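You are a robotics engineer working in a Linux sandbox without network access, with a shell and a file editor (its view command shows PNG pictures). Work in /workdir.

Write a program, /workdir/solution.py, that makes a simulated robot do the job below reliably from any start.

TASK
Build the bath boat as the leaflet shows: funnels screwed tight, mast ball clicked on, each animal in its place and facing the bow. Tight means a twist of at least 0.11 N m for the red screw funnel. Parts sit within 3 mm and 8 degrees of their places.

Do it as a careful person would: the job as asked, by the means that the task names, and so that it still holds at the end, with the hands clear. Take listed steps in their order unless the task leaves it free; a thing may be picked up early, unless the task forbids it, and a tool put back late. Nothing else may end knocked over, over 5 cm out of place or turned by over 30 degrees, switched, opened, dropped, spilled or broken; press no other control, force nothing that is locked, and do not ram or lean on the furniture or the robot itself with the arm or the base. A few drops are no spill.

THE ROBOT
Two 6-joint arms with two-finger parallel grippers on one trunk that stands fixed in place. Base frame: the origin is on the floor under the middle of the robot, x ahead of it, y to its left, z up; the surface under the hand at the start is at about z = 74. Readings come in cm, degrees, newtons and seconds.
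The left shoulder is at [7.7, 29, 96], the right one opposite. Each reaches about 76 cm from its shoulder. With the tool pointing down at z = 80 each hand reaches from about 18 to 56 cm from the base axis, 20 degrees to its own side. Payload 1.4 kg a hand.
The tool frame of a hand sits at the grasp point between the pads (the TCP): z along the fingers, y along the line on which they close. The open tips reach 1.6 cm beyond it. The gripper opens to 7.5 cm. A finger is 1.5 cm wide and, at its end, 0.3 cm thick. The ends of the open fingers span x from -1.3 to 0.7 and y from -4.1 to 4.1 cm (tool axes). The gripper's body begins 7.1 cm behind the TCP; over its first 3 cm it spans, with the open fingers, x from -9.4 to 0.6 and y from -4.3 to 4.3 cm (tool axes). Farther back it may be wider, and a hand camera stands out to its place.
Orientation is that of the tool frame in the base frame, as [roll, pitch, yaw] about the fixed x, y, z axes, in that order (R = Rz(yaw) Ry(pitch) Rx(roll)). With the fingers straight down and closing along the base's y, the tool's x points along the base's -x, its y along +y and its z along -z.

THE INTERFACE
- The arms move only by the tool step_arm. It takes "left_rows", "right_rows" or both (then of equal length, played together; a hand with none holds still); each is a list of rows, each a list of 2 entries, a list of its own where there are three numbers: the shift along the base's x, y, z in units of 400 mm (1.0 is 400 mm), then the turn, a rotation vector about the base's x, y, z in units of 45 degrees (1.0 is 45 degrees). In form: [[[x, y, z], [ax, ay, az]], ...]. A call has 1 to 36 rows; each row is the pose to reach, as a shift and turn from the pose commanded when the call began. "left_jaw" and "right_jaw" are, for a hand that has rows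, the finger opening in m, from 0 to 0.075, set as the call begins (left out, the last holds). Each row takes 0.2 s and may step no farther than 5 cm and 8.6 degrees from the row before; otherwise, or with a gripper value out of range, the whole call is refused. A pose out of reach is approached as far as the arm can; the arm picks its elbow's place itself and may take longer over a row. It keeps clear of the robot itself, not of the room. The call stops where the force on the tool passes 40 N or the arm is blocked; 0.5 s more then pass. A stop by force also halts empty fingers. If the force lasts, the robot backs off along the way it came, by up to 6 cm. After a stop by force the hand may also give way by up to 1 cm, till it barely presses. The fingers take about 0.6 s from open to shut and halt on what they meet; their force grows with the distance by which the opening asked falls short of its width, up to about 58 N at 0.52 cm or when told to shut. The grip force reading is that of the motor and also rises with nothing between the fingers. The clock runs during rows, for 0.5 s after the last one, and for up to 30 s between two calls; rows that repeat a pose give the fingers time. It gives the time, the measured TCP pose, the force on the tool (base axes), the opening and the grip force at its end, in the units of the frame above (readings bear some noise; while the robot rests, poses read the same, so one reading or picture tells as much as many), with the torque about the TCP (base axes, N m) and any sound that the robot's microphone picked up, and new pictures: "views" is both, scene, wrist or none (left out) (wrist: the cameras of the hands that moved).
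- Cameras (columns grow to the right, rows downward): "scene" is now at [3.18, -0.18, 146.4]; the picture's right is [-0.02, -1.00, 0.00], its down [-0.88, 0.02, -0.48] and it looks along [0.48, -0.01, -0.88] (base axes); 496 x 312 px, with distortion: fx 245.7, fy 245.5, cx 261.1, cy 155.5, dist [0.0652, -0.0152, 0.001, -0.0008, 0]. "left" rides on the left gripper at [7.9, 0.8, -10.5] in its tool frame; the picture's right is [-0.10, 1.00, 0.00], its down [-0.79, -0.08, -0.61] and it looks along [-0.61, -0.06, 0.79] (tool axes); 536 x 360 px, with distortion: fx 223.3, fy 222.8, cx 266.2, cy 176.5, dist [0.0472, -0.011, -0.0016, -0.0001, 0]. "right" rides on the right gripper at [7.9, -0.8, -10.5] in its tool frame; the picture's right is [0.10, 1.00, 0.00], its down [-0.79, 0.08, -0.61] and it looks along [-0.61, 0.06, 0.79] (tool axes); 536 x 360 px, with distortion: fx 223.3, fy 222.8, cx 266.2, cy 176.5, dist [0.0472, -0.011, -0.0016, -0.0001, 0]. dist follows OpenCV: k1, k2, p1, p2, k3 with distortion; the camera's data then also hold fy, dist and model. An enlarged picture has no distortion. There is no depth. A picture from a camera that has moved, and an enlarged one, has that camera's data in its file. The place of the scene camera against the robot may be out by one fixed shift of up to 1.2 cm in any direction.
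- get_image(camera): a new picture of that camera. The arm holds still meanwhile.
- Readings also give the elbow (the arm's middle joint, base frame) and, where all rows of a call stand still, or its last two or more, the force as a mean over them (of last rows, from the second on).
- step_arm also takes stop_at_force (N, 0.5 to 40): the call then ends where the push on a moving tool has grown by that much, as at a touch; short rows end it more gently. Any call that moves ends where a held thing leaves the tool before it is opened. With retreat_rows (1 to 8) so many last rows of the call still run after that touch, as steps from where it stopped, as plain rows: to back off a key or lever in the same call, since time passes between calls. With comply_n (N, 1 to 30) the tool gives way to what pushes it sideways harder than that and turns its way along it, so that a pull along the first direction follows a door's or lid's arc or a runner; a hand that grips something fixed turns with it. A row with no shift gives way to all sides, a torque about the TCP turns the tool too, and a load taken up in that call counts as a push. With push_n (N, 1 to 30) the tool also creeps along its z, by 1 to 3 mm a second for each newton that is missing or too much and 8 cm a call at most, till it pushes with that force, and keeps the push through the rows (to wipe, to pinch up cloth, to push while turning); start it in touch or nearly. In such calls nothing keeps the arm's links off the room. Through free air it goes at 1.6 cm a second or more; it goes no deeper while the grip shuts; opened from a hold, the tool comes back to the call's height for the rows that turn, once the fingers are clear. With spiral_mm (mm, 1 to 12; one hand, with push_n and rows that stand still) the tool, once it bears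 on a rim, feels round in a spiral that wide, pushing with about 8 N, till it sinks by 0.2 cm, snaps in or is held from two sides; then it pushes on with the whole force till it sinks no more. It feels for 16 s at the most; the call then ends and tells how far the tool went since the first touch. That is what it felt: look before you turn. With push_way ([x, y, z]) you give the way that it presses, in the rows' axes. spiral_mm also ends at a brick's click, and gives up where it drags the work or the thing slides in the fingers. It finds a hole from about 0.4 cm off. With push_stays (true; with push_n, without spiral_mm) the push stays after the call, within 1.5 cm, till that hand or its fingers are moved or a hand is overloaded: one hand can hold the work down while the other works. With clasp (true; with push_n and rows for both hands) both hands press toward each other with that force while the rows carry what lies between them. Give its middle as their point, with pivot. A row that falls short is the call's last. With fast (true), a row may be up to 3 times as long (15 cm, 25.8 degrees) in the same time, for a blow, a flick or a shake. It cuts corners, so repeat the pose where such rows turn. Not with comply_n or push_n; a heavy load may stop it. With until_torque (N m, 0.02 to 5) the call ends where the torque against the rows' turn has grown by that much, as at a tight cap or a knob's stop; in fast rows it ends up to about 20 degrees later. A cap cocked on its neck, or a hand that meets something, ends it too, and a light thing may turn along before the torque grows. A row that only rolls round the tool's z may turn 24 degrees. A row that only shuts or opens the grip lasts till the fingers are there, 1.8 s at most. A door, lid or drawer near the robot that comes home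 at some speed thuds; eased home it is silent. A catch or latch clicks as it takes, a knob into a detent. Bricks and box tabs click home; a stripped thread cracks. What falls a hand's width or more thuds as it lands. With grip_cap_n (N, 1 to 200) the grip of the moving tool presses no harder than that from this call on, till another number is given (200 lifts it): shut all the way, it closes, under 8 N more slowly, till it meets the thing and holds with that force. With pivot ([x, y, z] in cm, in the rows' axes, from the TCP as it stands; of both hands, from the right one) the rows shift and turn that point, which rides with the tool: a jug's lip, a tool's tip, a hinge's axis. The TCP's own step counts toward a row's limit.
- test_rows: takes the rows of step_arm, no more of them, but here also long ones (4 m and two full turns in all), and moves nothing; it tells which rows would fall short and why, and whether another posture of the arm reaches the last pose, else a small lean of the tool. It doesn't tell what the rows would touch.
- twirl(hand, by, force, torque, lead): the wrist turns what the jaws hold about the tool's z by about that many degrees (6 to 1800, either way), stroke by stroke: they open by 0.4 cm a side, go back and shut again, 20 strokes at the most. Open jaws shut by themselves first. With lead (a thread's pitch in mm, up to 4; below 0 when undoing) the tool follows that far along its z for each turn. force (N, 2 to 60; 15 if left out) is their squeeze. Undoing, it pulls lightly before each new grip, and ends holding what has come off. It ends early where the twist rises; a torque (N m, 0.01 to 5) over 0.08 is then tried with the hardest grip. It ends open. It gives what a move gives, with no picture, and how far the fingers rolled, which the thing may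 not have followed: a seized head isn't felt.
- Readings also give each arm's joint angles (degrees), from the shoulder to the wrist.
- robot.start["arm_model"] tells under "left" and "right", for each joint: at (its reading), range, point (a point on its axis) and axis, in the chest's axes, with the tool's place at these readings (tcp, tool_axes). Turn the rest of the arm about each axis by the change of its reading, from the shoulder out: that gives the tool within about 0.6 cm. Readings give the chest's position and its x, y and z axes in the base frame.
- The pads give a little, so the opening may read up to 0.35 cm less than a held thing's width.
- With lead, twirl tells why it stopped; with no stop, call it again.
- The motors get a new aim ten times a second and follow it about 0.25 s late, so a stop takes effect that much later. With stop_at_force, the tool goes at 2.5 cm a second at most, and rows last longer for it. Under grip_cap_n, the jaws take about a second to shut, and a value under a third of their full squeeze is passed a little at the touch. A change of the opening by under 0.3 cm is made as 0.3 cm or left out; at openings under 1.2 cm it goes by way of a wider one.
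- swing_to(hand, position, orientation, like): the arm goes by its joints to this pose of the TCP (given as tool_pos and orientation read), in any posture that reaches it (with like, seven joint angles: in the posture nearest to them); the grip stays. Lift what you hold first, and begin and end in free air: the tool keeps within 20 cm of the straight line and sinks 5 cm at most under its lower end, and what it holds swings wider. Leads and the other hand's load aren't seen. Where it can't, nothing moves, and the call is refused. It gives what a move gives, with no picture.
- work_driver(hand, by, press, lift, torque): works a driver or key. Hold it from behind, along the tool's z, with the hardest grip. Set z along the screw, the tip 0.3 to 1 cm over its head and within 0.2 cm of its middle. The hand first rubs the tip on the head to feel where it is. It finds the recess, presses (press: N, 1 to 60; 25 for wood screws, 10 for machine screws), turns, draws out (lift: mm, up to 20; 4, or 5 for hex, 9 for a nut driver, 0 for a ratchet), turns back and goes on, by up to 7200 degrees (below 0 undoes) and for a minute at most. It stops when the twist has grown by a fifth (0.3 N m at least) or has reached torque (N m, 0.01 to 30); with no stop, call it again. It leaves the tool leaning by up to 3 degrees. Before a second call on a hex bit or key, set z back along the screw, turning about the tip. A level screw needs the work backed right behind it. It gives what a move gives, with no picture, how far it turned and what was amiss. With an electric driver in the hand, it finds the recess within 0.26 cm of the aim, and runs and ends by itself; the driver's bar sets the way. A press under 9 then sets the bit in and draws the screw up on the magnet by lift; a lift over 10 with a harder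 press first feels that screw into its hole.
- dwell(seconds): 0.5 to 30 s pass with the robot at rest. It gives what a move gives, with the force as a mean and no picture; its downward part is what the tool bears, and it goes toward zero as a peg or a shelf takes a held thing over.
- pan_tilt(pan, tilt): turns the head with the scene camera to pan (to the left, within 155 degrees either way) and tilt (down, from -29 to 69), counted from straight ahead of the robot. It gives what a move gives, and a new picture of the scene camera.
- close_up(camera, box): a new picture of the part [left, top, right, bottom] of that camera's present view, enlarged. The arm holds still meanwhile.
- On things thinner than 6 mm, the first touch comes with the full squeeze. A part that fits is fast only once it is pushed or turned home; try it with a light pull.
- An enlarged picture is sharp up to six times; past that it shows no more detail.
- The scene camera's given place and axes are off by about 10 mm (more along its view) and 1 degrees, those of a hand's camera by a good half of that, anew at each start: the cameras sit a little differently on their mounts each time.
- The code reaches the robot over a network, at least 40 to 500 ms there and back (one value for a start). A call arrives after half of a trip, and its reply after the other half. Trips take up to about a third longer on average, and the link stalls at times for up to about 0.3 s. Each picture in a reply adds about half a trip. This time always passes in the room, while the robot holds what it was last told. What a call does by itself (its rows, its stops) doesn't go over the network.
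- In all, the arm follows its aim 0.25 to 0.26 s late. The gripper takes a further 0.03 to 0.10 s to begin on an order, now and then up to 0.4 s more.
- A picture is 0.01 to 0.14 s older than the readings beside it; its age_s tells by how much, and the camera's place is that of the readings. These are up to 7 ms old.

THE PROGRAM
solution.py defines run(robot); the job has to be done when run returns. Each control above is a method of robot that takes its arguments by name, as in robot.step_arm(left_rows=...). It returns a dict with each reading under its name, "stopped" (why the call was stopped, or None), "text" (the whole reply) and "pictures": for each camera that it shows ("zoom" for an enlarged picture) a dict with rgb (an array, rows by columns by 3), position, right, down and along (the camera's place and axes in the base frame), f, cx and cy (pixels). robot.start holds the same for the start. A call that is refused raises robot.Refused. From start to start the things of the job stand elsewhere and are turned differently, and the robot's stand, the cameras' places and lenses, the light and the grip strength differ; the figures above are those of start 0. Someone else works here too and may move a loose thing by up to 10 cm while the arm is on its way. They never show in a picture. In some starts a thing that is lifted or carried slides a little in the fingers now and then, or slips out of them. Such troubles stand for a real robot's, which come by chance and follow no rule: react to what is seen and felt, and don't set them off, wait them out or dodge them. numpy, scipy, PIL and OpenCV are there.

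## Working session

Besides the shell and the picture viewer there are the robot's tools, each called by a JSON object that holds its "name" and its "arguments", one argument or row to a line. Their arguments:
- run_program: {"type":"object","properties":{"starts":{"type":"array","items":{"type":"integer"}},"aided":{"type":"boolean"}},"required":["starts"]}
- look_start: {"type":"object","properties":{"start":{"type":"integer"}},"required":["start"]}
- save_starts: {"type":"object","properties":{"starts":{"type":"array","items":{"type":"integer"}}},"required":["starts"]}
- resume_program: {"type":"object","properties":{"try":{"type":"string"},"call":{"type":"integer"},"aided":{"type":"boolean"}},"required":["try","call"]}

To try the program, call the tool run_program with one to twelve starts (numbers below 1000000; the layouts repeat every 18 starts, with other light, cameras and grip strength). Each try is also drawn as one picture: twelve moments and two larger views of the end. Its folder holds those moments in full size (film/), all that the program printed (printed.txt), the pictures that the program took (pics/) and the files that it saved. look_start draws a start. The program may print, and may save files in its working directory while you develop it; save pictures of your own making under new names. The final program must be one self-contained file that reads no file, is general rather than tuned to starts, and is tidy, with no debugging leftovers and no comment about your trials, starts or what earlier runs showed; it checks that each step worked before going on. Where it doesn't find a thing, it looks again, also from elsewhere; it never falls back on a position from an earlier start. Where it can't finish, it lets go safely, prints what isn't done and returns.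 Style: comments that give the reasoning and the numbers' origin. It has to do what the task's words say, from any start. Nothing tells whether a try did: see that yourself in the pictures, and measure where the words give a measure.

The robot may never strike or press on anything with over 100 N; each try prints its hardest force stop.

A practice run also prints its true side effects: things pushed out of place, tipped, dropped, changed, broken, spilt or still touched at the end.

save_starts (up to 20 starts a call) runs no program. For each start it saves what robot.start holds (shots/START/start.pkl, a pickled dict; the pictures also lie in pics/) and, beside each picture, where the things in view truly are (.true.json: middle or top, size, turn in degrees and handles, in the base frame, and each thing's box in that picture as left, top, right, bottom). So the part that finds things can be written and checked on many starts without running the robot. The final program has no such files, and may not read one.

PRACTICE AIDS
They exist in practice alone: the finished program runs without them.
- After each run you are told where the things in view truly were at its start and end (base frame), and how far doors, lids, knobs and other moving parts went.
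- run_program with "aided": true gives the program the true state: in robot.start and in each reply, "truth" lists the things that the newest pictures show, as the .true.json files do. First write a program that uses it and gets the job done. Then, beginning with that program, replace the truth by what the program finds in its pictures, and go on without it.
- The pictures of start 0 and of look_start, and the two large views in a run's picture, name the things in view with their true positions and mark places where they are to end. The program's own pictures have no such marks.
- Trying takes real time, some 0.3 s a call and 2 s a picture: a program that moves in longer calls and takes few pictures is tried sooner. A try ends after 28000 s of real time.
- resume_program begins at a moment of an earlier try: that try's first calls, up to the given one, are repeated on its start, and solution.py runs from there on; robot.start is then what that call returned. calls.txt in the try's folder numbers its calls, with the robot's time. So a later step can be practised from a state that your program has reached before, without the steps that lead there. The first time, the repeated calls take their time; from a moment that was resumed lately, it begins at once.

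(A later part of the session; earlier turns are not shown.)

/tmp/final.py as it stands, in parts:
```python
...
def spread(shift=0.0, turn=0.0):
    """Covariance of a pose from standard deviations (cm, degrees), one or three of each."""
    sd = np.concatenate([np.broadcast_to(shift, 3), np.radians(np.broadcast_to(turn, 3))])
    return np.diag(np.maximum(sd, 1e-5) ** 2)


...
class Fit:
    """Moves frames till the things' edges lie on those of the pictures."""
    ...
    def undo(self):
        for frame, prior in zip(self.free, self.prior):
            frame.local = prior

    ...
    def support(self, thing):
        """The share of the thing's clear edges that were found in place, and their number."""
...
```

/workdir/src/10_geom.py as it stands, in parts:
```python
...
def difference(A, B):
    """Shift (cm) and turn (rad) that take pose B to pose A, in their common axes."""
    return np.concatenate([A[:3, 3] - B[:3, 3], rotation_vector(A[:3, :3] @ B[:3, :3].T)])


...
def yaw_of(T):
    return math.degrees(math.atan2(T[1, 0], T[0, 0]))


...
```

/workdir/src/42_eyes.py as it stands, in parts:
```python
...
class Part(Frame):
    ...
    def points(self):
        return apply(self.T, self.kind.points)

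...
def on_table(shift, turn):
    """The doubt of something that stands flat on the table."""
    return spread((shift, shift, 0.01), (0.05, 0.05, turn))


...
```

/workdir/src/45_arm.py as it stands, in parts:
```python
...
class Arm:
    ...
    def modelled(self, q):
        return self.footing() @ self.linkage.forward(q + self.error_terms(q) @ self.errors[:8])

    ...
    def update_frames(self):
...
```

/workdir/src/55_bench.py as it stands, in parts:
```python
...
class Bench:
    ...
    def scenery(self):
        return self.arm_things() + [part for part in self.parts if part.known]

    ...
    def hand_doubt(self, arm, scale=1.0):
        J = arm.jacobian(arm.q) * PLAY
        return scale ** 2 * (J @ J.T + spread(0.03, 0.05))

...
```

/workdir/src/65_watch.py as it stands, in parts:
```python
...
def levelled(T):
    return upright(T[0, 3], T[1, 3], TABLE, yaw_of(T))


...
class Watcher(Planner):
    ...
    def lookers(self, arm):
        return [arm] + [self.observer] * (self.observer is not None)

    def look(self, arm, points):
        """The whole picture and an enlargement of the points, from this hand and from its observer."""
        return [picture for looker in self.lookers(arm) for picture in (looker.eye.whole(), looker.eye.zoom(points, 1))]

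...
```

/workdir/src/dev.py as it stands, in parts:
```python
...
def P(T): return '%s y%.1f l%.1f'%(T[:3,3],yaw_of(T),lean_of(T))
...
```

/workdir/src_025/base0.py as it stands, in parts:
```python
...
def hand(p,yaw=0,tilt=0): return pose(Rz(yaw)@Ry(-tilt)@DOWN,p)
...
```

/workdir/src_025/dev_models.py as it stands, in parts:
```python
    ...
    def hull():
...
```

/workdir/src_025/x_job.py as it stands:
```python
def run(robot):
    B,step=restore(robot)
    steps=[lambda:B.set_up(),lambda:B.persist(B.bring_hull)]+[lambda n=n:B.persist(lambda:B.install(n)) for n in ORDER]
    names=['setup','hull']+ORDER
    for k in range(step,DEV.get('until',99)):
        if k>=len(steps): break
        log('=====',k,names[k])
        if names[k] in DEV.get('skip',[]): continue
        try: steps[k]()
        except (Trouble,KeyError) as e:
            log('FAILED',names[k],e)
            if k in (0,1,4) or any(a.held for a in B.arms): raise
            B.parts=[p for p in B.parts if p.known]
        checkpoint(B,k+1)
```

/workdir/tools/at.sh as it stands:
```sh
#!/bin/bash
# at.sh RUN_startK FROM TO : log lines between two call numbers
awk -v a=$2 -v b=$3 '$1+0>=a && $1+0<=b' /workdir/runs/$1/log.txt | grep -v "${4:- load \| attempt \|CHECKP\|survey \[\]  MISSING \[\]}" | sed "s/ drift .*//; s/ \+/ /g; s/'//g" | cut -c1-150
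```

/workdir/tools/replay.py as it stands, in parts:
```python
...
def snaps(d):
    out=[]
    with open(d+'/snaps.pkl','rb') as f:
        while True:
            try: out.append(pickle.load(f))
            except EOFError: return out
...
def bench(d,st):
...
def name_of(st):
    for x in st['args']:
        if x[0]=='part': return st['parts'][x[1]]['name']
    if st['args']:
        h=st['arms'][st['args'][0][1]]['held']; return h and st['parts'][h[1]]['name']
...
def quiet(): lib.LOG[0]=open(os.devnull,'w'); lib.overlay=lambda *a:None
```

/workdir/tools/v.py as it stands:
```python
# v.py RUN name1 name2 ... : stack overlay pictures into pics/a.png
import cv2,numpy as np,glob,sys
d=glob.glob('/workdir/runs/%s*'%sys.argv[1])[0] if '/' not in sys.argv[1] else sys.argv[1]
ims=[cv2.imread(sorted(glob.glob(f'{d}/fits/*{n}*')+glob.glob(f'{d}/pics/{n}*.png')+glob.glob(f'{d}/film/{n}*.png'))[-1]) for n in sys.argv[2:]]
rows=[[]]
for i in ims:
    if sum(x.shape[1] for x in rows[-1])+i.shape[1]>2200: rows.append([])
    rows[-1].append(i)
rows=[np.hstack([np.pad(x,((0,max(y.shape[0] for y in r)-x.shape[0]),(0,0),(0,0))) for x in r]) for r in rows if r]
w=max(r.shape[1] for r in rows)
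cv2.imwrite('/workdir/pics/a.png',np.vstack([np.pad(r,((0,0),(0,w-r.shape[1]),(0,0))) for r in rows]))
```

```bash
cd /workdir && cat src/60_planner.py; grep -n "class Part" -A45 src/35_parts.py; cat src/x_job.py; cat tools/go.sh
```

```text
# --------------------------------------------------------------------------
# Choosing the arm and the grip
# --------------------------------------------------------------------------

SPARE = 0.7     # room (cm) beside each finger on the way to a part
RELEASE = 0.45  # and when it is let go
SWEEP = 180     # degrees of one screwing stroke
DRAW = 4.0      # cm by which a buoy that lies too far is drawn closer
# For that the fingertips' lower edge bears on the inner slope of its near side or, less surely,
# on that side's crest. So the hand reaches 2 cm farther than with a grip.
HOOKS, HOOK_COSTS = map(np.array, zip(*[
    (hand_pose((x, 0, z), 0, tilt) @ pose((-0.5, 0, -1.6)), cost)
    for x, z, cost in ((-0.8, 1.0, 0), (-1.05, 1.2, 3), (-1.3, 1.2, 6)) for tilt in range(46, 62, 2)]))


class Seat:
    """Where a part goes: a pose on its support (None: the table). entry: the height over that
    pose at which it first meets what it goes into or over. point: where it does, in its own
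    axes. fall: how far it has still to go when it is let go, if the fingers can't follow it."""

    def __init__(self, support, local, entry=0.0, point=(0, 0, 0), fall=0.0):
        self.support, self.local, self.entry, self.fall = support, local, entry, fall
        self.point = np.array(point, float)

    @property
    def T(self):
        return self.local if self.support is None else self.support.T @ self.local


def drop_bad_grips(kind):
    """Keeps the grips in which the open hand doesn't touch the part itself, nor the table if
    the part always stands. A hand that is only a little too low is raised."""
    lowest = (hand_middles(kind.grips, kind.widths)[..., 2] - HAND[:, 3]).min(1)
    for poses in (kind.approaches, kind.grips):
        poses[:, 2, 3] += np.where(lowest > -0.2, np.clip(0.08 - lowest, 0, None), 0)
    middles = hand_middles(kind.approaches, kind.widths + 2 * RELEASE)
    good = (clearance(middles, HAND[:, 3], part_columns(Part('', kind))) > 0) & ((lowest > -0.2) | bool(kind.rests))
    for name in ('approaches', 'grips', 'widths', 'costs'):
        setattr(kind, name, getattr(kind, name)[good])


def posture_costs(arm, poses, openings, columns, rise, least=0.2):
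    """What speaks against each hand pose (inf: it can't be taken). The hand must also get
    to rise (cm) above it, and keep the least distance from everything."""
    q, above = arm.postures(poses), poses.copy()
    above[..., 2, 3] += rise
    above = arm.postures(above)
    margin, slant = np.minimum(arm.linkage.margin(q), arm.linkage.margin(above)), slant_of(poses)
    costs, good = np.full(margin.shape, np.inf), (margin > 5 * least) & (slant < 68 - 10 * least)
    if good.any():
        middles, radii = arm_spheres(arm, q[good], np.broadcast_to(openings, good.shape)[good])
        room, height = clearance(middles, radii, columns, 1.5), over_table(middles, radii)
        sight = np.linspace(arm.camera.local[:3, 3], (0, 0, 0), 10)[1:-2] @ poses[good, :3, :3].transpose(0, 2, 1)
        view = clearance((sight + poses[good, None, :3, 3]).astype(np.float32), np.zeros(7, np.float32), columns, 0.8)
        # A slanting hand is imprecise, as are a nearly straight elbow and a wrist bent far to the side.
        costs[good] = (np.where((room < least) | (height < least - 0.4), np.inf, 2.5 * (1.5 - room) ** 2)
                       + 20 * np.maximum(0, 0.07 - height) + np.maximum(0, 1 - margin[good] / 8) + 3 * (0.8 - view)
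                       + (slant[good] / 42) ** 2 + np.maximum(0, 35 - np.degrees(above[good, 2])) / 8
                       + q[good, 4] ** 2 + 0.1 * q[good, 5] ** 2
                       + sum(5 * np.exp(-10 * ((q[good] - bad) ** 2).sum(1)) for bad in arm.shunned))
    return costs


def hooks(buoy, drawn):
    """The hand's poses, by the buoy's turns, once it has drawn the buoy that far."""
    return buoy.T @ buoy.kind.turns[:, None] @ pose((-drawn, 0, 0)) @ HOOKS


def awkwardness(sites):
    """The boat is best built broadside on, with the stern to the left, and near enough
    for the hands to come down straight on the mast's top and on the far socket."""
    return (0.3 * np.abs(sites[..., 0, 3] - 34) + 0.12 * np.abs(sites[..., 1, 3] + 3)
            + 2 * np.abs(np.arctan2(sites[..., 0, 0], -sites[..., 1, 0])))


class Planner(Bench):
    def __init__(self, robot):
        super().__init__(robot)
        for kind in self.kinds.values():
            drop_bad_grips(kind)

    def free_arms(self):
        return [arm for arm in self.arms if arm.held is None]

    def holder(self, part):
        return next((arm for arm in self.arms if arm.held is part), None)

    def obstacles(self, arm, part):
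        """The other arm counts only while it holds something else; otherwise it can make way."""
        return self.columns(arm, [part], self.other(arm).held not in (None, part))

    def pick_costs(self, arm, part, T):
        """A table of costs: the turns that leave the part as it is, by its grips."""
        kind = part.kind
        return kind.costs + posture_costs(arm, T @ kind.turns[:, None] @ kind.approaches,
                                          np.minimum(kind.widths + 2 * SPARE, 7.5), self.obstacles(arm, part), 0)

    def place_costs(self, arm, part, seat, anew=False):
        """The same for letting go. A part that is held has just the one grip, unless it is taken anew."""
        kind = part.kind
        grips, widths, least = kind.grips, kind.widths, 0.2
        if part is arm.held and not anew:   # the grip is never quite as planned
            grips, widths, least = inverse(part.local)[None], arm.opening + 0.2, 0.0
        costs = posture_costs(arm, raised(seat.T, seat.fall) @ kind.turns[:, None] @ grips,
                              np.minimum(widths + 2 * RELEASE, 7.5), self.obstacles(arm, part),
                              seat.entry + 1 - seat.fall, least)
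        if seat.support is None:
            return costs
        if part.name == 'funnel':   # from there the hand has to turn clockwise
            costs = np.mean([np.roll(costs, k, 0) for k in range(SWEEP // ROUND + 1)], 0)
        # A slanting hand sees the seat edge on, and its wrist gives way when it has to press.
        harmless, scale = (10, 4) if part.name == 'ball' else (20, 8)
        return costs + (np.maximum(slant_of(grips) - harmless, 0) / scale) ** 2

    def hook_costs(self, arm, buoy):
        """The same for drawing a buoy closer."""
        return HOOK_COSTS + sum(posture_costs(arm, hooks(buoy, drawn), 0, self.obstacles(arm, buoy), 0)
                                for drawn in (0, DRAW))

    def later_costs(self, part, seat, arms):
        """For each arm, what its grips are going to cost at the seat, if there is one."""
        return {arm: self.place_costs(arm, part, seat, anew=True).min(0) if seat else 0 for arm in arms}

    def best_grip(self, part, later):
        """Cost, arm, and the numbers of the turn and of the grip that suit both ends."""
        options = []
        for arm, costs in later.items():
            costs = costs + self.pick_costs(arm, part, part.T)
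            options.append((costs.min(), arm, *np.unravel_index(costs.argmin(), costs.shape)))
        return min(options, key=lambda option: option[0])

    def standing_room(self, part, poses, without=()):
        """At each pose, the part's distance from the other things and its overhang at the table's front."""
        points = part.kind.points[apply(poses[0], part.kind.points)[:, 2] < TABLE + 6]
        points = (points @ poses[:, :3, :3].transpose(0, 2, 1) + poses[:, None, :3, 3]).astype(np.float32)
        riders = [other for other in self.parts if part in other.lineage()]
        columns = self.columns(self.arms[0], riders + list(without), other_arm=False)
        return (clearance(points, np.zeros(points.shape[1], np.float32), columns, 5),
                self.front - points[:, :, 0].min(1))

    def free_places(self, part, xs, ys, yaws, without=(), rest=np.eye(4)):
        """Poses on the table where the part could be put, and its distances from the others."""
        poses = np.array([upright(x, y, TABLE, yaw) for x in xs for y in ys for yaw in yaws]) @ rest
        room, overhang = self.standing_room(part, poses, without)
        good = (room > 1) & (overhang <= part.kind.radius / 6)
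        return poses[good], room[good]

    def stopover(self, part, seat, first=None):
        """Where to put a part down and take it anew if no one grip suits both ends, and the cost.
        first: for each arm that may do the first leg, what its grips cost where the part is now."""
        kind, holder = part.kind, self.holder(part)
        arms = self.free_arms() + ([holder] if holder else [])
        first = first or ({holder: 0} if holder else {arm: self.pick_costs(arm, part, part.T).min(0) for arm in arms})

        def search(poses, room, last):
            best = (np.inf, None)
            for tried, k in enumerate(np.argsort(self.random.uniform(0, 2, len(poses)) - room)[:600]):
                stop = Seat(None, poses[k])
                cost = min((costs + self.place_costs(arm, part, stop)).min() for arm, costs in first.items())
                cost += 0.1 * (5 - room[k]) ** 2
                if cost < best[0]:
                    cost += min((costs + self.pick_costs(arm, part, stop.T)).min() for arm, costs in last.items())
                    best = min(best, (cost, stop), key=lambda option: option[0])
                if tried > 60 and best[0] < 4 + tried / 30:
                    break
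            return best

        xs, ys = np.arange(self.front, 57, 2.5), np.arange(-42, 43, 3.0)
        best = search(*self.free_places(part, xs, ys, [0] if kind.symmetry == ROUND else range(0, kind.symmetry, 15)),
                      self.later_costs(part, seat, arms))
        if best[1] is None and kind.rests and (slant_of(inverse(part.local)) > 56 if holder else not standing(part.T)):
            # It can't be stood up as it lies, so it is first laid down in a handier way.
            places = [self.free_places(part, xs[::2], ys[::2], range(0, 360, 30), rest=rest) for rest in kind.rests]
            best = search(*map(np.concatenate, zip(*places)),
                          {arm: np.where(slant_of(kind.grips) < 52, 3, np.inf) for arm in arms})
        return best

    def viewpoint(self, arm, target, elevations, groups, columns, taken=np.zeros(3)):
        """A posture in which the hand's camera looks down at the target by that many degrees and
        sees most of each group of points. taken: another camera's line of sight, to be crossed."""
        bearing, elevation, distance, aside, ahead = self.random.uniform(
            (0, elevations[0], 20, -40, 0), (360, elevations[1], 38, 40, 30), (3000, 5)).T
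        sights = (turns(2, np.radians(bearing)) @ turns(1, np.radians(elevation)))[:, :, 0]
        poses = np.array([hand_pose(*row) for row in zip(target - distance[:, None] * sights, bearing + aside,
                                                         90 - elevation - ahead)]) @ pose(-arm.camera.local[:3, 3])
        cameras, q = poses @ arm.camera.local, arm.postures(poses)
        # Only the top third of the picture is free of the hand's own fingers.
        u, v = (arm.eye.lens.pixels(np.einsum('nij,ni->nj', cameras[:, :3, :3], sights)) / arm.eye.lens.size).T
        usable = np.flatnonzero((np.abs(u - 0.5) < 0.33) & (np.abs(v - 0.22) < 0.1) & (arm.linkage.margin(q) > 5)
                                & (q[:, 2] < math.radians(125)))
        if len(usable):
            middles, radii = arm_spheres(arm, q[usable], arm.opening)
            usable = usable[(clearance(middles, radii, columns, 4) > 3.5) & (over_table(middles, radii) > 6)][:70]
        things = [thing for thing in self.scenery() if arm.hand not in thing.lineage() and thing is not arm.forearm]
        points = np.vstack(groups)
        weights = [1 / (4 + np.sum((group - target) ** 2, 1)) for group in groups]
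        weights = block_diag(*[weight / weight.sum() for weight in weights])
        costs = {k: distance[k] / 25 + (sights[k] @ taken) ** 2 + 0.1 * q[k, 4] ** 2
                 - 4 * np.sqrt(weights @ visible(arm.eye.lens, cameras[k], points, things)).sum() for k in usable}
        for k in sorted(costs, key=costs.get)[:8]:
            if route(arm, q[k], self.columns(arm, other_arm=self.other(arm).held is not None))[0] > 1.5:
                return costs[k], q[k]
        return np.inf, None

    def building_sites(self):
        """Poses for the hull where the deck lay at first, or close by; the best one first."""
        x, y = self.first_seen[0][:2, 3]
        poses, room = self.free_places(self.hull, x + np.arange(-6, 12), y + np.arange(-12, 13, 1.5),
                                       (-102, -96, -90, -84, -78), [self.deck] * (not self.hull.done))
        return poses[np.argsort(awkwardness(poses) + 0.35 * np.maximum(3.5 - room, 0) ** 2)]

    def seat(self, part):
        hull, deck = self.hull, self.deck
        placed = {other.name: other for other in self.parts if other.done}
        second = part.name in placed
        animal, _, piece = part.name.partition(' ')
        if piece == 'body':
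            return Seat(deck, upright(*SOCKETS[animal], DECK_TOP - SOCKET_DEPTH), SOCKET_DEPTH)
        if piece == 'head':
            body = placed[animal + ' body']
            return Seat(body, pose((0, 0, body.kind.height - PEG)), PEG)
        if part.name == 'mast':
            return Seat(deck, pose((MAST_X, 0, DECK_TOP - SOCKET_DEPTH)), SOCKET_DEPTH)
        if part.name in ('buoy', 'pennant', 'ball'):
            z = {'buoy': 1.6 + 1.2 * second, 'pennant': 8.5, 'ball': 11.55}[part.name]
            return Seat(placed['mast'], pose((0, 0, z)), 12.7 - z)
        if part.name == 'ballast':
            return Seat(hull, pose((1.5, 0, 0.45)), 0.8, fall=0.25)
        if part.name == 'wheel':   # its paddles enter between the bearings before the axle does
            return Seat(hull, pose((-16.8, 0, 1.06)), 3.45, (0, 0, 2.11), 0.8)
        x, z = {'deck': (0, 4.5), 'cabin': (-7.5, 4.5 + DECK_TOP), 'roof': (-7.5, 8.5 + DECK_TOP),
                'funnel': (POSTS[not second], 9.5 + DECK_TOP)}[part.name]
        return Seat(hull, pose((x, 0, z)), 12.3 - z, (-7.5 if part is deck else 0, 0, 0))
CUR=[None]
_awk=awkwardness; OFF=[np.eye(4)]
def awkwardness(s): return _awk(OFF[0]@s)
def exercise(B,n):
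    if n in DEV.get('tow',[]):
        back=B.bring_boat_back; todo=[3,5,7,10,14,19]
        def f():
            if len(ORDER)+1-len(B.to_do()) in todo:
                todo.pop(0); B.site=upright(38,3,74,-102) if len(todo)%2 else upright(34,-3,74,-90); OFF[0]=upright(34,-3,74,-90)@inverse(B.site); log('EXERCISE tow')
            back()
        B.bring_boat_back=f
    if n in DEV.get('trim',[]):
        seat=B.seat
        def g(p):
            s=seat(p)
            if p.name=='pennant' and not p.done: s.local=s.local@upright(0,0,0,(12,-25)[n%2])
            return s
        B.seat=g
def run(robot):
    B,step=restore(robot); CUR[0]=B
    ORDER[:]=[n for n in ORDER if n not in DEV.get('skip',[])]
    exercise(B,int(os.getcwd().split('start')[-1].split('_')[0]))
    if step: B.set_up=lambda:None
    else: log('=====',0,'setup')
    try:
        B.build(); log('BUILT'); print('BUILT')
    except (Failure,Trouble) as e:
        log('FAILED',e); print('FAILED',B.to_do()[:1],e)
        if 'until' not in str(e): B.give_up()
#!/bin/bash
# go.sh 'json' : write dev.json and build the dev program
cd /workdir; echo "$1" > dev.json; python tools/build.py ${2:-src/x_job.py} src/dev.py; python -m pyflakes solution.py 2>/dev/null | grep -v "imported but unused\|redefinition" | head; python -c "import ast;ast.parse(open('solution.py').read())"
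```

```bash
cd /workdir && cat > tools/t42.py <<'E'
from replay import *
import time
quiet()
def wsup(fit,things):
    s=np.array([fit.support(t) for t in things]); return (s[:,0]@s[:,1])/max(s[:,1].sum(),1)
for run in sys.argv[1:]:
  d='/workdir/runs/'+run
  for st in snaps(d):
    if st['what']!='locate' or name_of(st)!='funnel': continue
    if run.endswith('187') and st['n']>720: break
    B,args,kw=bench(d,st)
    arm,part,doubt=args[:3]
    pictures=B.look(arm,part.points())
    roof=[p for p in B.parts if p.name=='roof'][0]
    out=[]
    for things,reaches in (([B.hull,B.deck],(0.8,0.3)),([B.hull,B.deck],(0.3,0.15)),([B.hull,B.deck,roof],(0.8,0.3))):
        doubts={l.hand:B.hand_doubt(l,2) for l in B.lookers(arm)}
        for p in things:
            if p is B.hull: p.local,doubts[p]=levelled(p.local),on_table(.4,2)
            else: p.local,doubts[p]=p.home,spread((0.04, 0.04, 0.02), (0.5, 0.5, 1.5))
        y0=yaw_of(B.hull.T); t=time.time()
        fit=Fit(doubts,[(pictures,things,B.scenery())],reaches,160)
        out.append('%.2f %+.1f'%(wsup(fit,things[:2]),yaw_of(B.hull.T)-y0)+(' roof %.2f'%fit.support(roof)[0] if len(things)>2 else '')); fit.undo()
    print(run[-3:],st['n'],' | '.join(out),'%.2fs'%(time.time()-t),flush=True)
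E
cd tools && (python t42.py 035_start187 035_start58 035_start65 > /tmp/a.txt & python t42.py 035_start66 035_start67 035_start62 > /tmp/b.txt; wait); cat /tmp/a.txt /tmp/b.txt | awk '{ if ($3<0.62 || $6<0.62 || $9<0.62) print }'; cat /tmp/a.txt /tmp/b.txt | awk '{a+=$3;b+=$6;c+=$9;n++} END{print n,a/n,b/n,c/n}'
```

```text
187 691 0.43 -1.8 | 0.73 -0.5 | 0.43 -2.0 roof 0.75 0.24s
187 702 0.45 +2.0 | 0.45 +1.4 | 0.33 +1.2 roof 0.71 0.23s
187 713 0.57 -0.7 | 0.54 -0.1 | 0.41 -1.3 roof 0.72 0.25s
t58 769 0.61 -0.2 | 0.61 -0.3 | 0.64 -0.3 roof 0.64 0.22s
t65 669 0.67 -0.1 | 0.73 +0.2 | 0.61 -0.4 roof 0.72 0.27s
t65 680 0.65 +0.0 | 0.74 +0.4 | 0.61 +0.1 roof 0.74 0.20s
t65 702 0.68 -0.3 | 0.74 -0.0 | 0.60 -0.3 roof 0.76 0.20s
t66 657 0.51 -0.1 | 0.58 +0.0 | 0.52 -0.3 roof 0.86 0.21s
t66 668 0.53 -0.2 | 0.58 -0.2 | 0.54 -0.4 roof 0.86 0.22s
t66 679 0.53 -0.1 | 0.56 -0.2 | 0.50 -0.3 roof 0.87 0.23s
t66 690 0.56 -0.2 | 0.59 -0.3 | 0.52 -0.5 roof 0.85 0.22s
t66 701 0.40 -0.9 | 0.56 -0.5 | 0.36 -0.9 roof 0.76 0.23s
t66 712 0.40 +0.0 | 0.59 +0.3 | 0.57 +0.2 roof 0.87 0.23s
t66 723 0.38 -0.5 | 0.57 -0.2 | 0.35 -0.8 roof 0.71 0.22s
t66 734 0.36 -0.2 | 0.33 -0.1 | 0.35 -0.6 roof 0.70 0.21s
t66 745 0.37 -1.1 | 0.35 +0.1 | 0.36 -1.2 roof 0.66 0.22s
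t66 756 0.43 -1.2 | 0.46 -0.1 | 0.36 -1.4 roof 0.65 0.20s
t66 767 0.38 -2.1 | 0.37 -0.9 | 0.37 -2.2 roof 0.62 0.21s
t66 778 0.39 -1.7 | 0.38 -0.6 | 0.39 -1.9 roof 0.62 0.22s
t66 788 0.88 +0.4 | 0.28 +0.1 | 0.87 +0.2 roof 0.91 0.23s
146 0.711233 0.719452 0.708082
```

```bash
cd /workdir && tools/at.sh 035_start66 640 830 | grep -v tighten; python tools/v.py runs/035_start66 0661_locate 0738_locate 0792_locate
```

```text
 645 1035 measure funnel [ 0.02 -0. 2.15] 0.57 0.00 [0.89, 0.55, 0.78]
 650 1039 measure funnel [0.03 0.01 2.15] 0.17 0.00 [0.87, 0.59, 0.78]
 651 1043 try funnel 0 [ 0.04 -0.08 1.38] 0.38 0.00 entry 1.40 aside [0. 0.] [0. 0.]
 655 1043 measure funnel [0.04 0.03 1.36] 0.09 0.00 [0.81, 0.55, 0.76]
 661 1055 locate funnel [-10.19 0.02 12.07] y0.0 l0.3 0.86 hull 0.58 [37.4 -2.25 74. ] y-93.2 l0.0
 661 1055 turn -179.08 twist 0.11 height 1.17
 672 1078 locate funnel [-10.19 0.01 11.99] y0.0 l0.3 0.86 hull 0.51 [37.45 -2.23 74. ] y-93.4 l0.0
 672 1078 turn -180.10 twist 0.07 height 1.09
 683 1102 locate funnel [-10.19 0. 11.93] y0.0 l0.1 0.88 hull 0.50 [37.53 -2.12 74. ] y-93.6 l0.0
 683 1102 turn -180.00 twist 0.07 height 1.03
 694 1124 locate funnel [-10.19 0. 11.83] y0.0 l0.2 0.83 hull 0.58 [37.6 -2.13 74. ] y-93.8 l0.0
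 694 1124 turn -180.00 twist 0.11 height 0.93
 705 1148 locate funnel [-10.23 -0.01 11.67] y-0.0 l0.4 0.85 hull 0.47 [37.65 -2.26 74. ] y-94.7 l0.0
 705 1148 turn -180.10 twist 0.09 height 0.77
 716 1170 locate funnel [-10.22 -0. 11.52] y-0.0 l0.5 0.76 hull 0.51 [37.72 -2.23 74. ] y-94.7 l0.0
 716 1170 turn -180.01 twist 0.12 height 0.62
 727 1193 locate funnel [-10.19 -0.01 11.46] y-0.0 l0.4 0.67 hull 0.33 [37.79 -2.26 74. ] y-95.1 l0.0
 727 1193 turn -180.23 twist 0.07 height 0.56
 738 1215 locate funnel [-10.21 -0.03 11.4 ] y-0.0 l0.8 0.57 hull 0.25 [37.93 -2.29 74. ] y-95.5 l0.0
 738 1215 turn -180.02 twist 0.10 height 0.50
 749 1239 locate funnel [-10.22 -0.02 11.29] y0.0 l0.8 0.61 hull 0.25 [38. -2.13 74. ] y-96.6 l0.0
 749 1239 turn -180.02 twist 0.09 height 0.39
 760 1263 locate funnel [-10.24 -0.03 11.17] y-0.0 l1.0 0.52 hull 0.27 [38.06 -1.88 74. ] y-97.8 l0.0
 760 1263 turn -180.21 twist 0.14 height 0.27
 771 1294 locate funnel [-10.23 -0.03 11.05] y-0.0 l0.7 0.52 hull 0.22 [38.28 -1.57 74. ] y-99.8 l0.0
 771 1294 turn -179.99 twist 0.07 height 0.15
 782 1326 locate funnel [-10.22 -0.03 10.96] y-0.0 l0.7 0.45 hull 0.31 [38.44 -1.29 74. ] y-101.5 l0.0
 782 1326 turn -180.09 twist 0.06 height 0.06
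 788 1340 STOPPED stopped in row 3 (left hand): the torque grew by the amount asked; the commanded pose is now the measured one
 792 1340 locate funnel [-10.26 -0.07 10.92] y-0.0 l1.1 0.54 hull 0.89 [38.36 -1.4 73.99] y-101.0 l0.1
 792 1340 turn -8.21 twist -0.06 height 0.02
 808 1374 ===== 9 mast
 813 1384 locate deck [0. 0. 4.48] y-0.4 l0.7 0.81 hull 0.00 [38.11 -1.1 74. ] y-101.7 l0.0
 813 1384 refind deck 0.81 [ 0.09 0.06 -0.01] [ 0.3 -0.3 -0.4] 0.68
 816 1390 come down deck [ 0.07 -0. -0.08]
 817 1392 grip deck left 0.43 tilt 11.89 miss [ 0. -0.07 -0.09] width 0.45 0.43 [-55. 47. 65. 78. -7. 47.]
 819 1401 tow deck left [38.11 -1.1 74. ] y-101.7 l0.0 [36.86 -2.43 74. ] y-90.0 l0.0 [36.83 -1.98 74. ] y-89.8 l0.0
 823 1411 find boat 0.74 [-0.07 0.27 -0. ] [ 0. 0. -0.4]
```

View /workdir/pics/a.png

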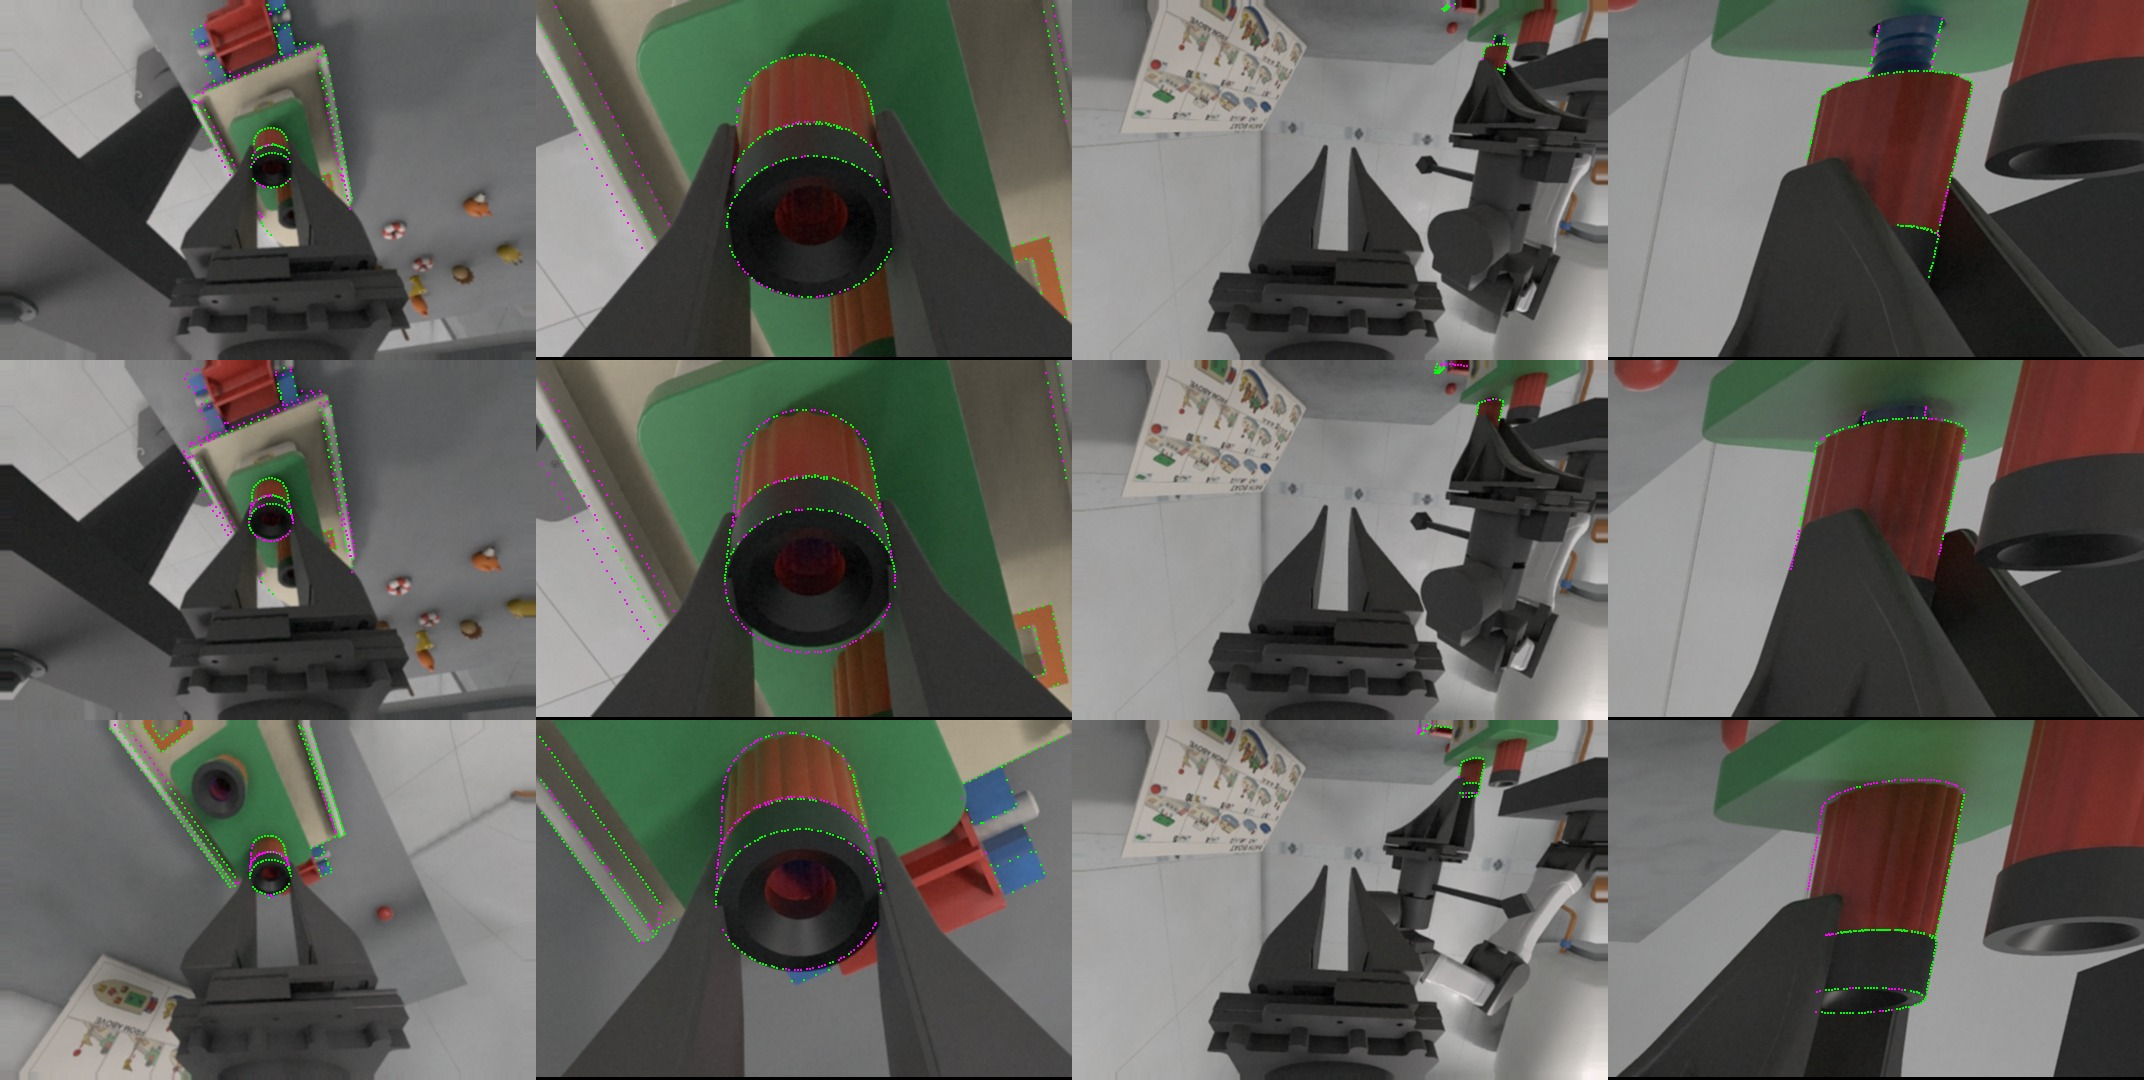

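```bash
cd /workdir && cat > tools/t43.py <<'E'
from replay import *
import time
quiet()
def wsup(fit,things):
    s=np.array([fit.support(t) for t in things]); return (s[:,0]@s[:,1])/max(s[:,1].sum(),1)
for run in sys.argv[1:]:
  d='/workdir/runs/'+run; first=None
  for st in snaps(d):
    if st['what']=='measure' and name_of(st)=='funnel': first=None
    if st['what']!='locate' or name_of(st)!='funnel' or st['n']<640 or st['n']>830: continue
    B,args,kw=bench(d,st)
    arm,part,doubt=args[:3]
    if first is None: first=[l.drift.copy() for l in B.lookers(arm)]
    pictures=B.look(arm,part.points())
    roof=[p for p in B.parts if p.name=='roof'][0]
    out=[' '.join(lib.D(l.drift) for l in B.lookers(arm))]
    for l,dr in zip(B.lookers(arm),first): l.drift=dr.copy(); l.update_frames()
    h0=B.hull.local
    def doubts(things,s=2):
        D={l.hand:B.hand_doubt(l,s if l is arm else .3) for l in B.lookers(arm)}
        for p in things:
            if p is B.hull: p.local,D[p]=levelled(p.local),on_table(.4,2)
            elif p is part: D[p]=doubt
            else: p.local,D[p]=p.home,spread((0.04, 0.04, 0.02), (0.5, 0.5, 1.5))
        return D
    things=[B.hull,B.deck,roof,part]
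    f1=Fit(doubts(things),[(pictures,[roof,part],B.scenery())],(0.8,0.3),160)
    f2=Fit({k:v/4 for k,v in f1.doubts.items()},[(pictures,things,B.scenery())],(0.2,0.08),160)
    out.append(' '.join('%.2f'%f2.support(t)[0] for t in things)+' h %.2f '%(part.local[2,3]-10.9)+lib.P(B.hull.T)+lib.D(difference(arm.hand.local,arm.modelled(arm.q))))
    print(run[-3:],st['n'],' | '.join(out),flush=True)
E
cd tools && (python t43.py 035_start187  > /tmp/a.txt & python t43.py 035_start66  > /tmp/b.txt; wait); cat /tmp/a.txt /tmp/b.txt | sed 's/  */ /g'
```

```text
187 691 [-0.02 0.02 -0.1 ] [-0.1 0.3 0.3] [-0.01 -0.08 -0.07] [-0. 0.3 -0.2] | 0.53 0.77 0.81 0.94 h 1.19 [33.17 -2.18 74.01] y-91.7 l0.0[-0.14 0.09 -0.08] [0. 0.1 0.1]
187 702 [ 0.02 -0.08 -0.35] [-0.2 0.2 0.7] [ 0.09 -0.13 -0.19] [-0.3 0.3 -0.5] | 0.54 0.75 0.62 0.92 h 1.11 [33.17 -2.07 74.01] y-91.9 l0.0[-0.16 0.09 -0.07] [ 0.1 0.1 -0. ]
187 713 [-0.02 -0.22 -0.59] [ 0. -0.1 0.2] [ 0.09 -0.08 -0.31] [-0.4 0.3 -0.5] | 0.62 0.75 0.71 0.94 h 1.00 [33.22 -1.95 74.01] y-91.8 l0.0[-0.24 0.07 -0.05] [-0. 0.2 -0. ]
187 724 [-0.04 -0.49 -0.86] [-0.1 -0.3 0.1] [ 0.12 0.01 -0.33] [-0.3 0.4 -0.7] | 0.43 0.75 0.79 0.88 h 0.91 [33.31 -1.46 74.01] y-92.5 l0.0[-0.31 0.02 -0.03] [ 0. 0.3 -0.1]
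187 735 [ 0.14 -0.71 -0.63] [-0.6 -1. 0. ] [ 0.19 -0.04 -0.37] [-0.5 0.3 -0.7] | 0.48 0.72 0.73 0.87 h 0.78 [33.39 -0.9 74.01] y-94.9 l0.0[-0.25 0.13 -0.11] [0.2 0.3 0.1]
187 746 [ 0.15 -0.69 -0.8 ] [-0.3 -1.2 -0.2] [ 0.18 -0.04 -0.39] [-0.4 0.3 -0.6] | 0.47 0.73 0.73 0.86 h 0.70 [33.51 -0.67 74.01] y-96.8 l0.0[-0.22 0.05 -0.05] [-0.1 0.2 -0.1]
187 757 [ 0.09 -0.81 -0.99] [-0.3 -1.1 -0.2] [ 0.17 0.01 -0.41] [-0.4 0.3 -0.6] | 0.49 0.74 0.77 0.80 h 0.59 [33.55 -0.02 74.01] y-98.6 l0.0[-0.27 0.09 0. ] [-0.1 0.2 -0.3]
187 768 [ 0.06 -0.94 -1.03] [-0.4 -1.1 -0.3] [ 0.19 -0.03 -0.44] [-0.4 0.4 -0.7] | 0.32 0.65 0.64 0.37 h 0.53 [33.83 0.36 74.01] y-100.4 l0.0[-0.04 0.75 0.04] [ 0.8 0.2 -0. ]
187 779 [ 0.05 -1. -1.03] [-0.5 -1.2 -0.3] [ 0.19 -0.09 -0.47] [-0.5 0.5 -0.8] | 0.28 0.65 0.66 0.37 h 0.45 [33.99 0.97 74.01] y-102.8 l0.0[0.06 0.79 0.06] [0.7 0.1 0.2]
187 790 [ 0.07 -1.08 -1.02] [-0.6 -1.3 -0.4] [ 0.17 -0.1 -0.51] [-0.6 0.6 -0.8] | 0.25 0.54 0.55 0.40 h 0.35 [34.16 1.45 74.01] y-104.8 l0.0[ 0.22 1.45 -0.01] [1.2 0.4 1. ]
187 801 [ 0.01 -1.19 -1.04] [-0.8 -1.2 -0.5] [ 0.2 -0.14 -0.48] [-0.5 0.5 -0.8] | 0.09 0.52 0.58 0.16 h 0.17 [34.36 2.14 74.01] y-106.5 l0.0[ 0.13 1.22 -0.01] [0.9 0.4 1.1]
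187 812 [-0.01 -1.28 -1.02] [-0.9 -1.2 -0.6] [ 0.17 -0.18 -0.53] [-0.6 0.6 -0.7] | 0.30 0.50 0.56 0.33 h -0.12 [34.62 3.19 74.01] y-111.1 l0.0[0.41 1.44 0.02] [1.1 0.1 0.8]
187 822 [-0.06 -1.36 -1.05] [-0.9 -1.1 -0.7] [ 0.16 -0.23 -0.54] [-0.6 0.7 -0.8] | 0.67 0.81 0.83 0.71 h 0.09 [34.54 3.54 74.01] y-110.9 l0.0[-0.03 0.13 -0.02] [-0.2 0.1 -0. ]
t66 657 [0.06 0.06 0.01] [-0.2 0.2 0.5] [-0.04 -0.11 -0.04] [ 0. 0.5 -0.3] | 0.53 0.57 0.79 0.87 h 1.19 [37.29 -2.24 74.01] y-93.5 l0.0[-0.02 -0.01 0. ] [-0.1 0.1 -0. ]
t66 668 [ 0.04 -0.02 -0.04] [-0.1 0.1 0.4] [ 0.02 -0.13 -0.12] [-0.1 0.5 -0.4] | 0.51 0.59 0.82 0.84 h 1.12 [37.29 -2.14 74.01] y-93.7 l0.0[-0.07 0.07 -0.01] [-0.1 0.2 -0.1]
t66 679 [ 0.02 -0.05 -0.09] [-0.1 0. 0.3] [ 0.02 -0.13 -0.16] [-0.1 0.5 -0.4] | 0.49 0.59 0.76 0.83 h 1.03 [37.32 -2. 74.01] y-93.8 l0.1[-0.07 0.15 -0.01] [-0. 0.2 0. ]
t66 690 [ 0.07 0. -0.1 ] [ 0.1 -0.1 0.4] [ 0.06 -0.17 -0.12] [-0.1 0.4 -0.4] | 0.55 0.42 0.74 0.80 h 0.93 [37.42 -1.95 74.01] y-93.8 l0.0[-0.07 0.19 -0.03] [ 0.1 0.3 -0.1]
t66 701 [ 0.08 -0.02 -0.11] [ 0. -0.2 0.4] [ 0.04 -0.15 -0.17] [-0.2 0.4 -0.4] | 0.52 0.59 0.72 0.81 h 0.85 [37.42 -1.95 74.02] y-94.7 l0.1[-0.06 0.18 0. ] [ 0. 0.3 -0. ]
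t66 712 [ 0.1 -0.16 -0.2 ] [-0.1 -0.3 0.3] [ 0.04 -0.11 -0.27] [-0.3 0.5 -0.4] | 0.55 0.60 0.78 0.80 h 0.74 [37.43 -1.88 74.02] y-94.6 l0.1[-0.15 0.1 0.02] [ 0. 0.3 -0.2]
t66 723 [ 0.08 -0.31 -0.31] [-0.3 -0.4 0.1] [ 0.07 -0.1 -0.3 ] [-0.3 0.4 -0.5] | 0.59 0.57 0.71 0.80 h 0.65 [37.47 -1.81 74.02] y-94.9 l0.1[-0.13 0.17 0. ] [ 0. 0.3 -0.1]
t66 734 [ 0.12 -0.42 -0.42] [-0.5 -0.5 0.1] [ 0.06 -0.07 -0.32] [-0.3 0.4 -0.4] | 0.59 0.54 0.80 0.71 h 0.55 [37.55 -1.74 74.02] y-95.3 l0.1[-0.16 0.11 0.01] [-0. 0.3 -0.3]
t66 745 [ 0.12 -0.6 -0.51] [-0.6 -0.7 -0.2] [ 0.07 -0.02 -0.32] [-0.3 0.4 -0.4] | 0.81 0.43 0.79 0.72 h 0.44 [37.64 -1.48 74.02] y-95.9 l0.1[-0.18 0.14 -0.02] [ 0. 0.4 -0.2]
t66 756 [ 0.15 -0.68 -0.56] [-0.7 -0.8 -0.2] [ 0.07 -0.01 -0.34] [-0.3 0.3 -0.4] | 0.74 0.35 0.79 0.56 h 0.20 [37.71 -0.98 74.01] y-96.6 l0.0[-0.18 0.28 -0.06] [ 0.1 0.6 -0.1]
t66 767 [ 0.2 -0.76 -0.57] [-0.8 -1. -0.3] [ 0.09 -0.02 -0.35] [-0.3 0.3 -0.3] | 0.71 0.65 0.83 0.65 h 0.24 [37.86 -0.8 74.02] y-99.5 l0.1[-0.03 0.16 0.04] [-0.1 0.1 -0.1]
t66 778 [ 0.28 -0.77 -0.61] [-0.9 -1.2 -0.2] [ 0.08 -0.05 -0.39] [-0.4 0.3 -0.3] | 0.00 0.57 0.62 0.38 h -0.69 [37.92 -0.38 74.01] y-101.3 l0.0[-0.03 0.61 -0. ] [0.5 0.7 0.5]
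t66 788 [ 0.28 -0.82 -0.68] [-1. -1.3 -0.2] [ 0.12 -0.1 -0.36] [-0.4 0.2 -0.4] | 0.89 0.90 0.92 0.66 h 0.13 [37.98 -0.52 74.02] y-101.7 l0.1[0.11 0.3 0.02] [-0.1 -0.1 -0.4]
```

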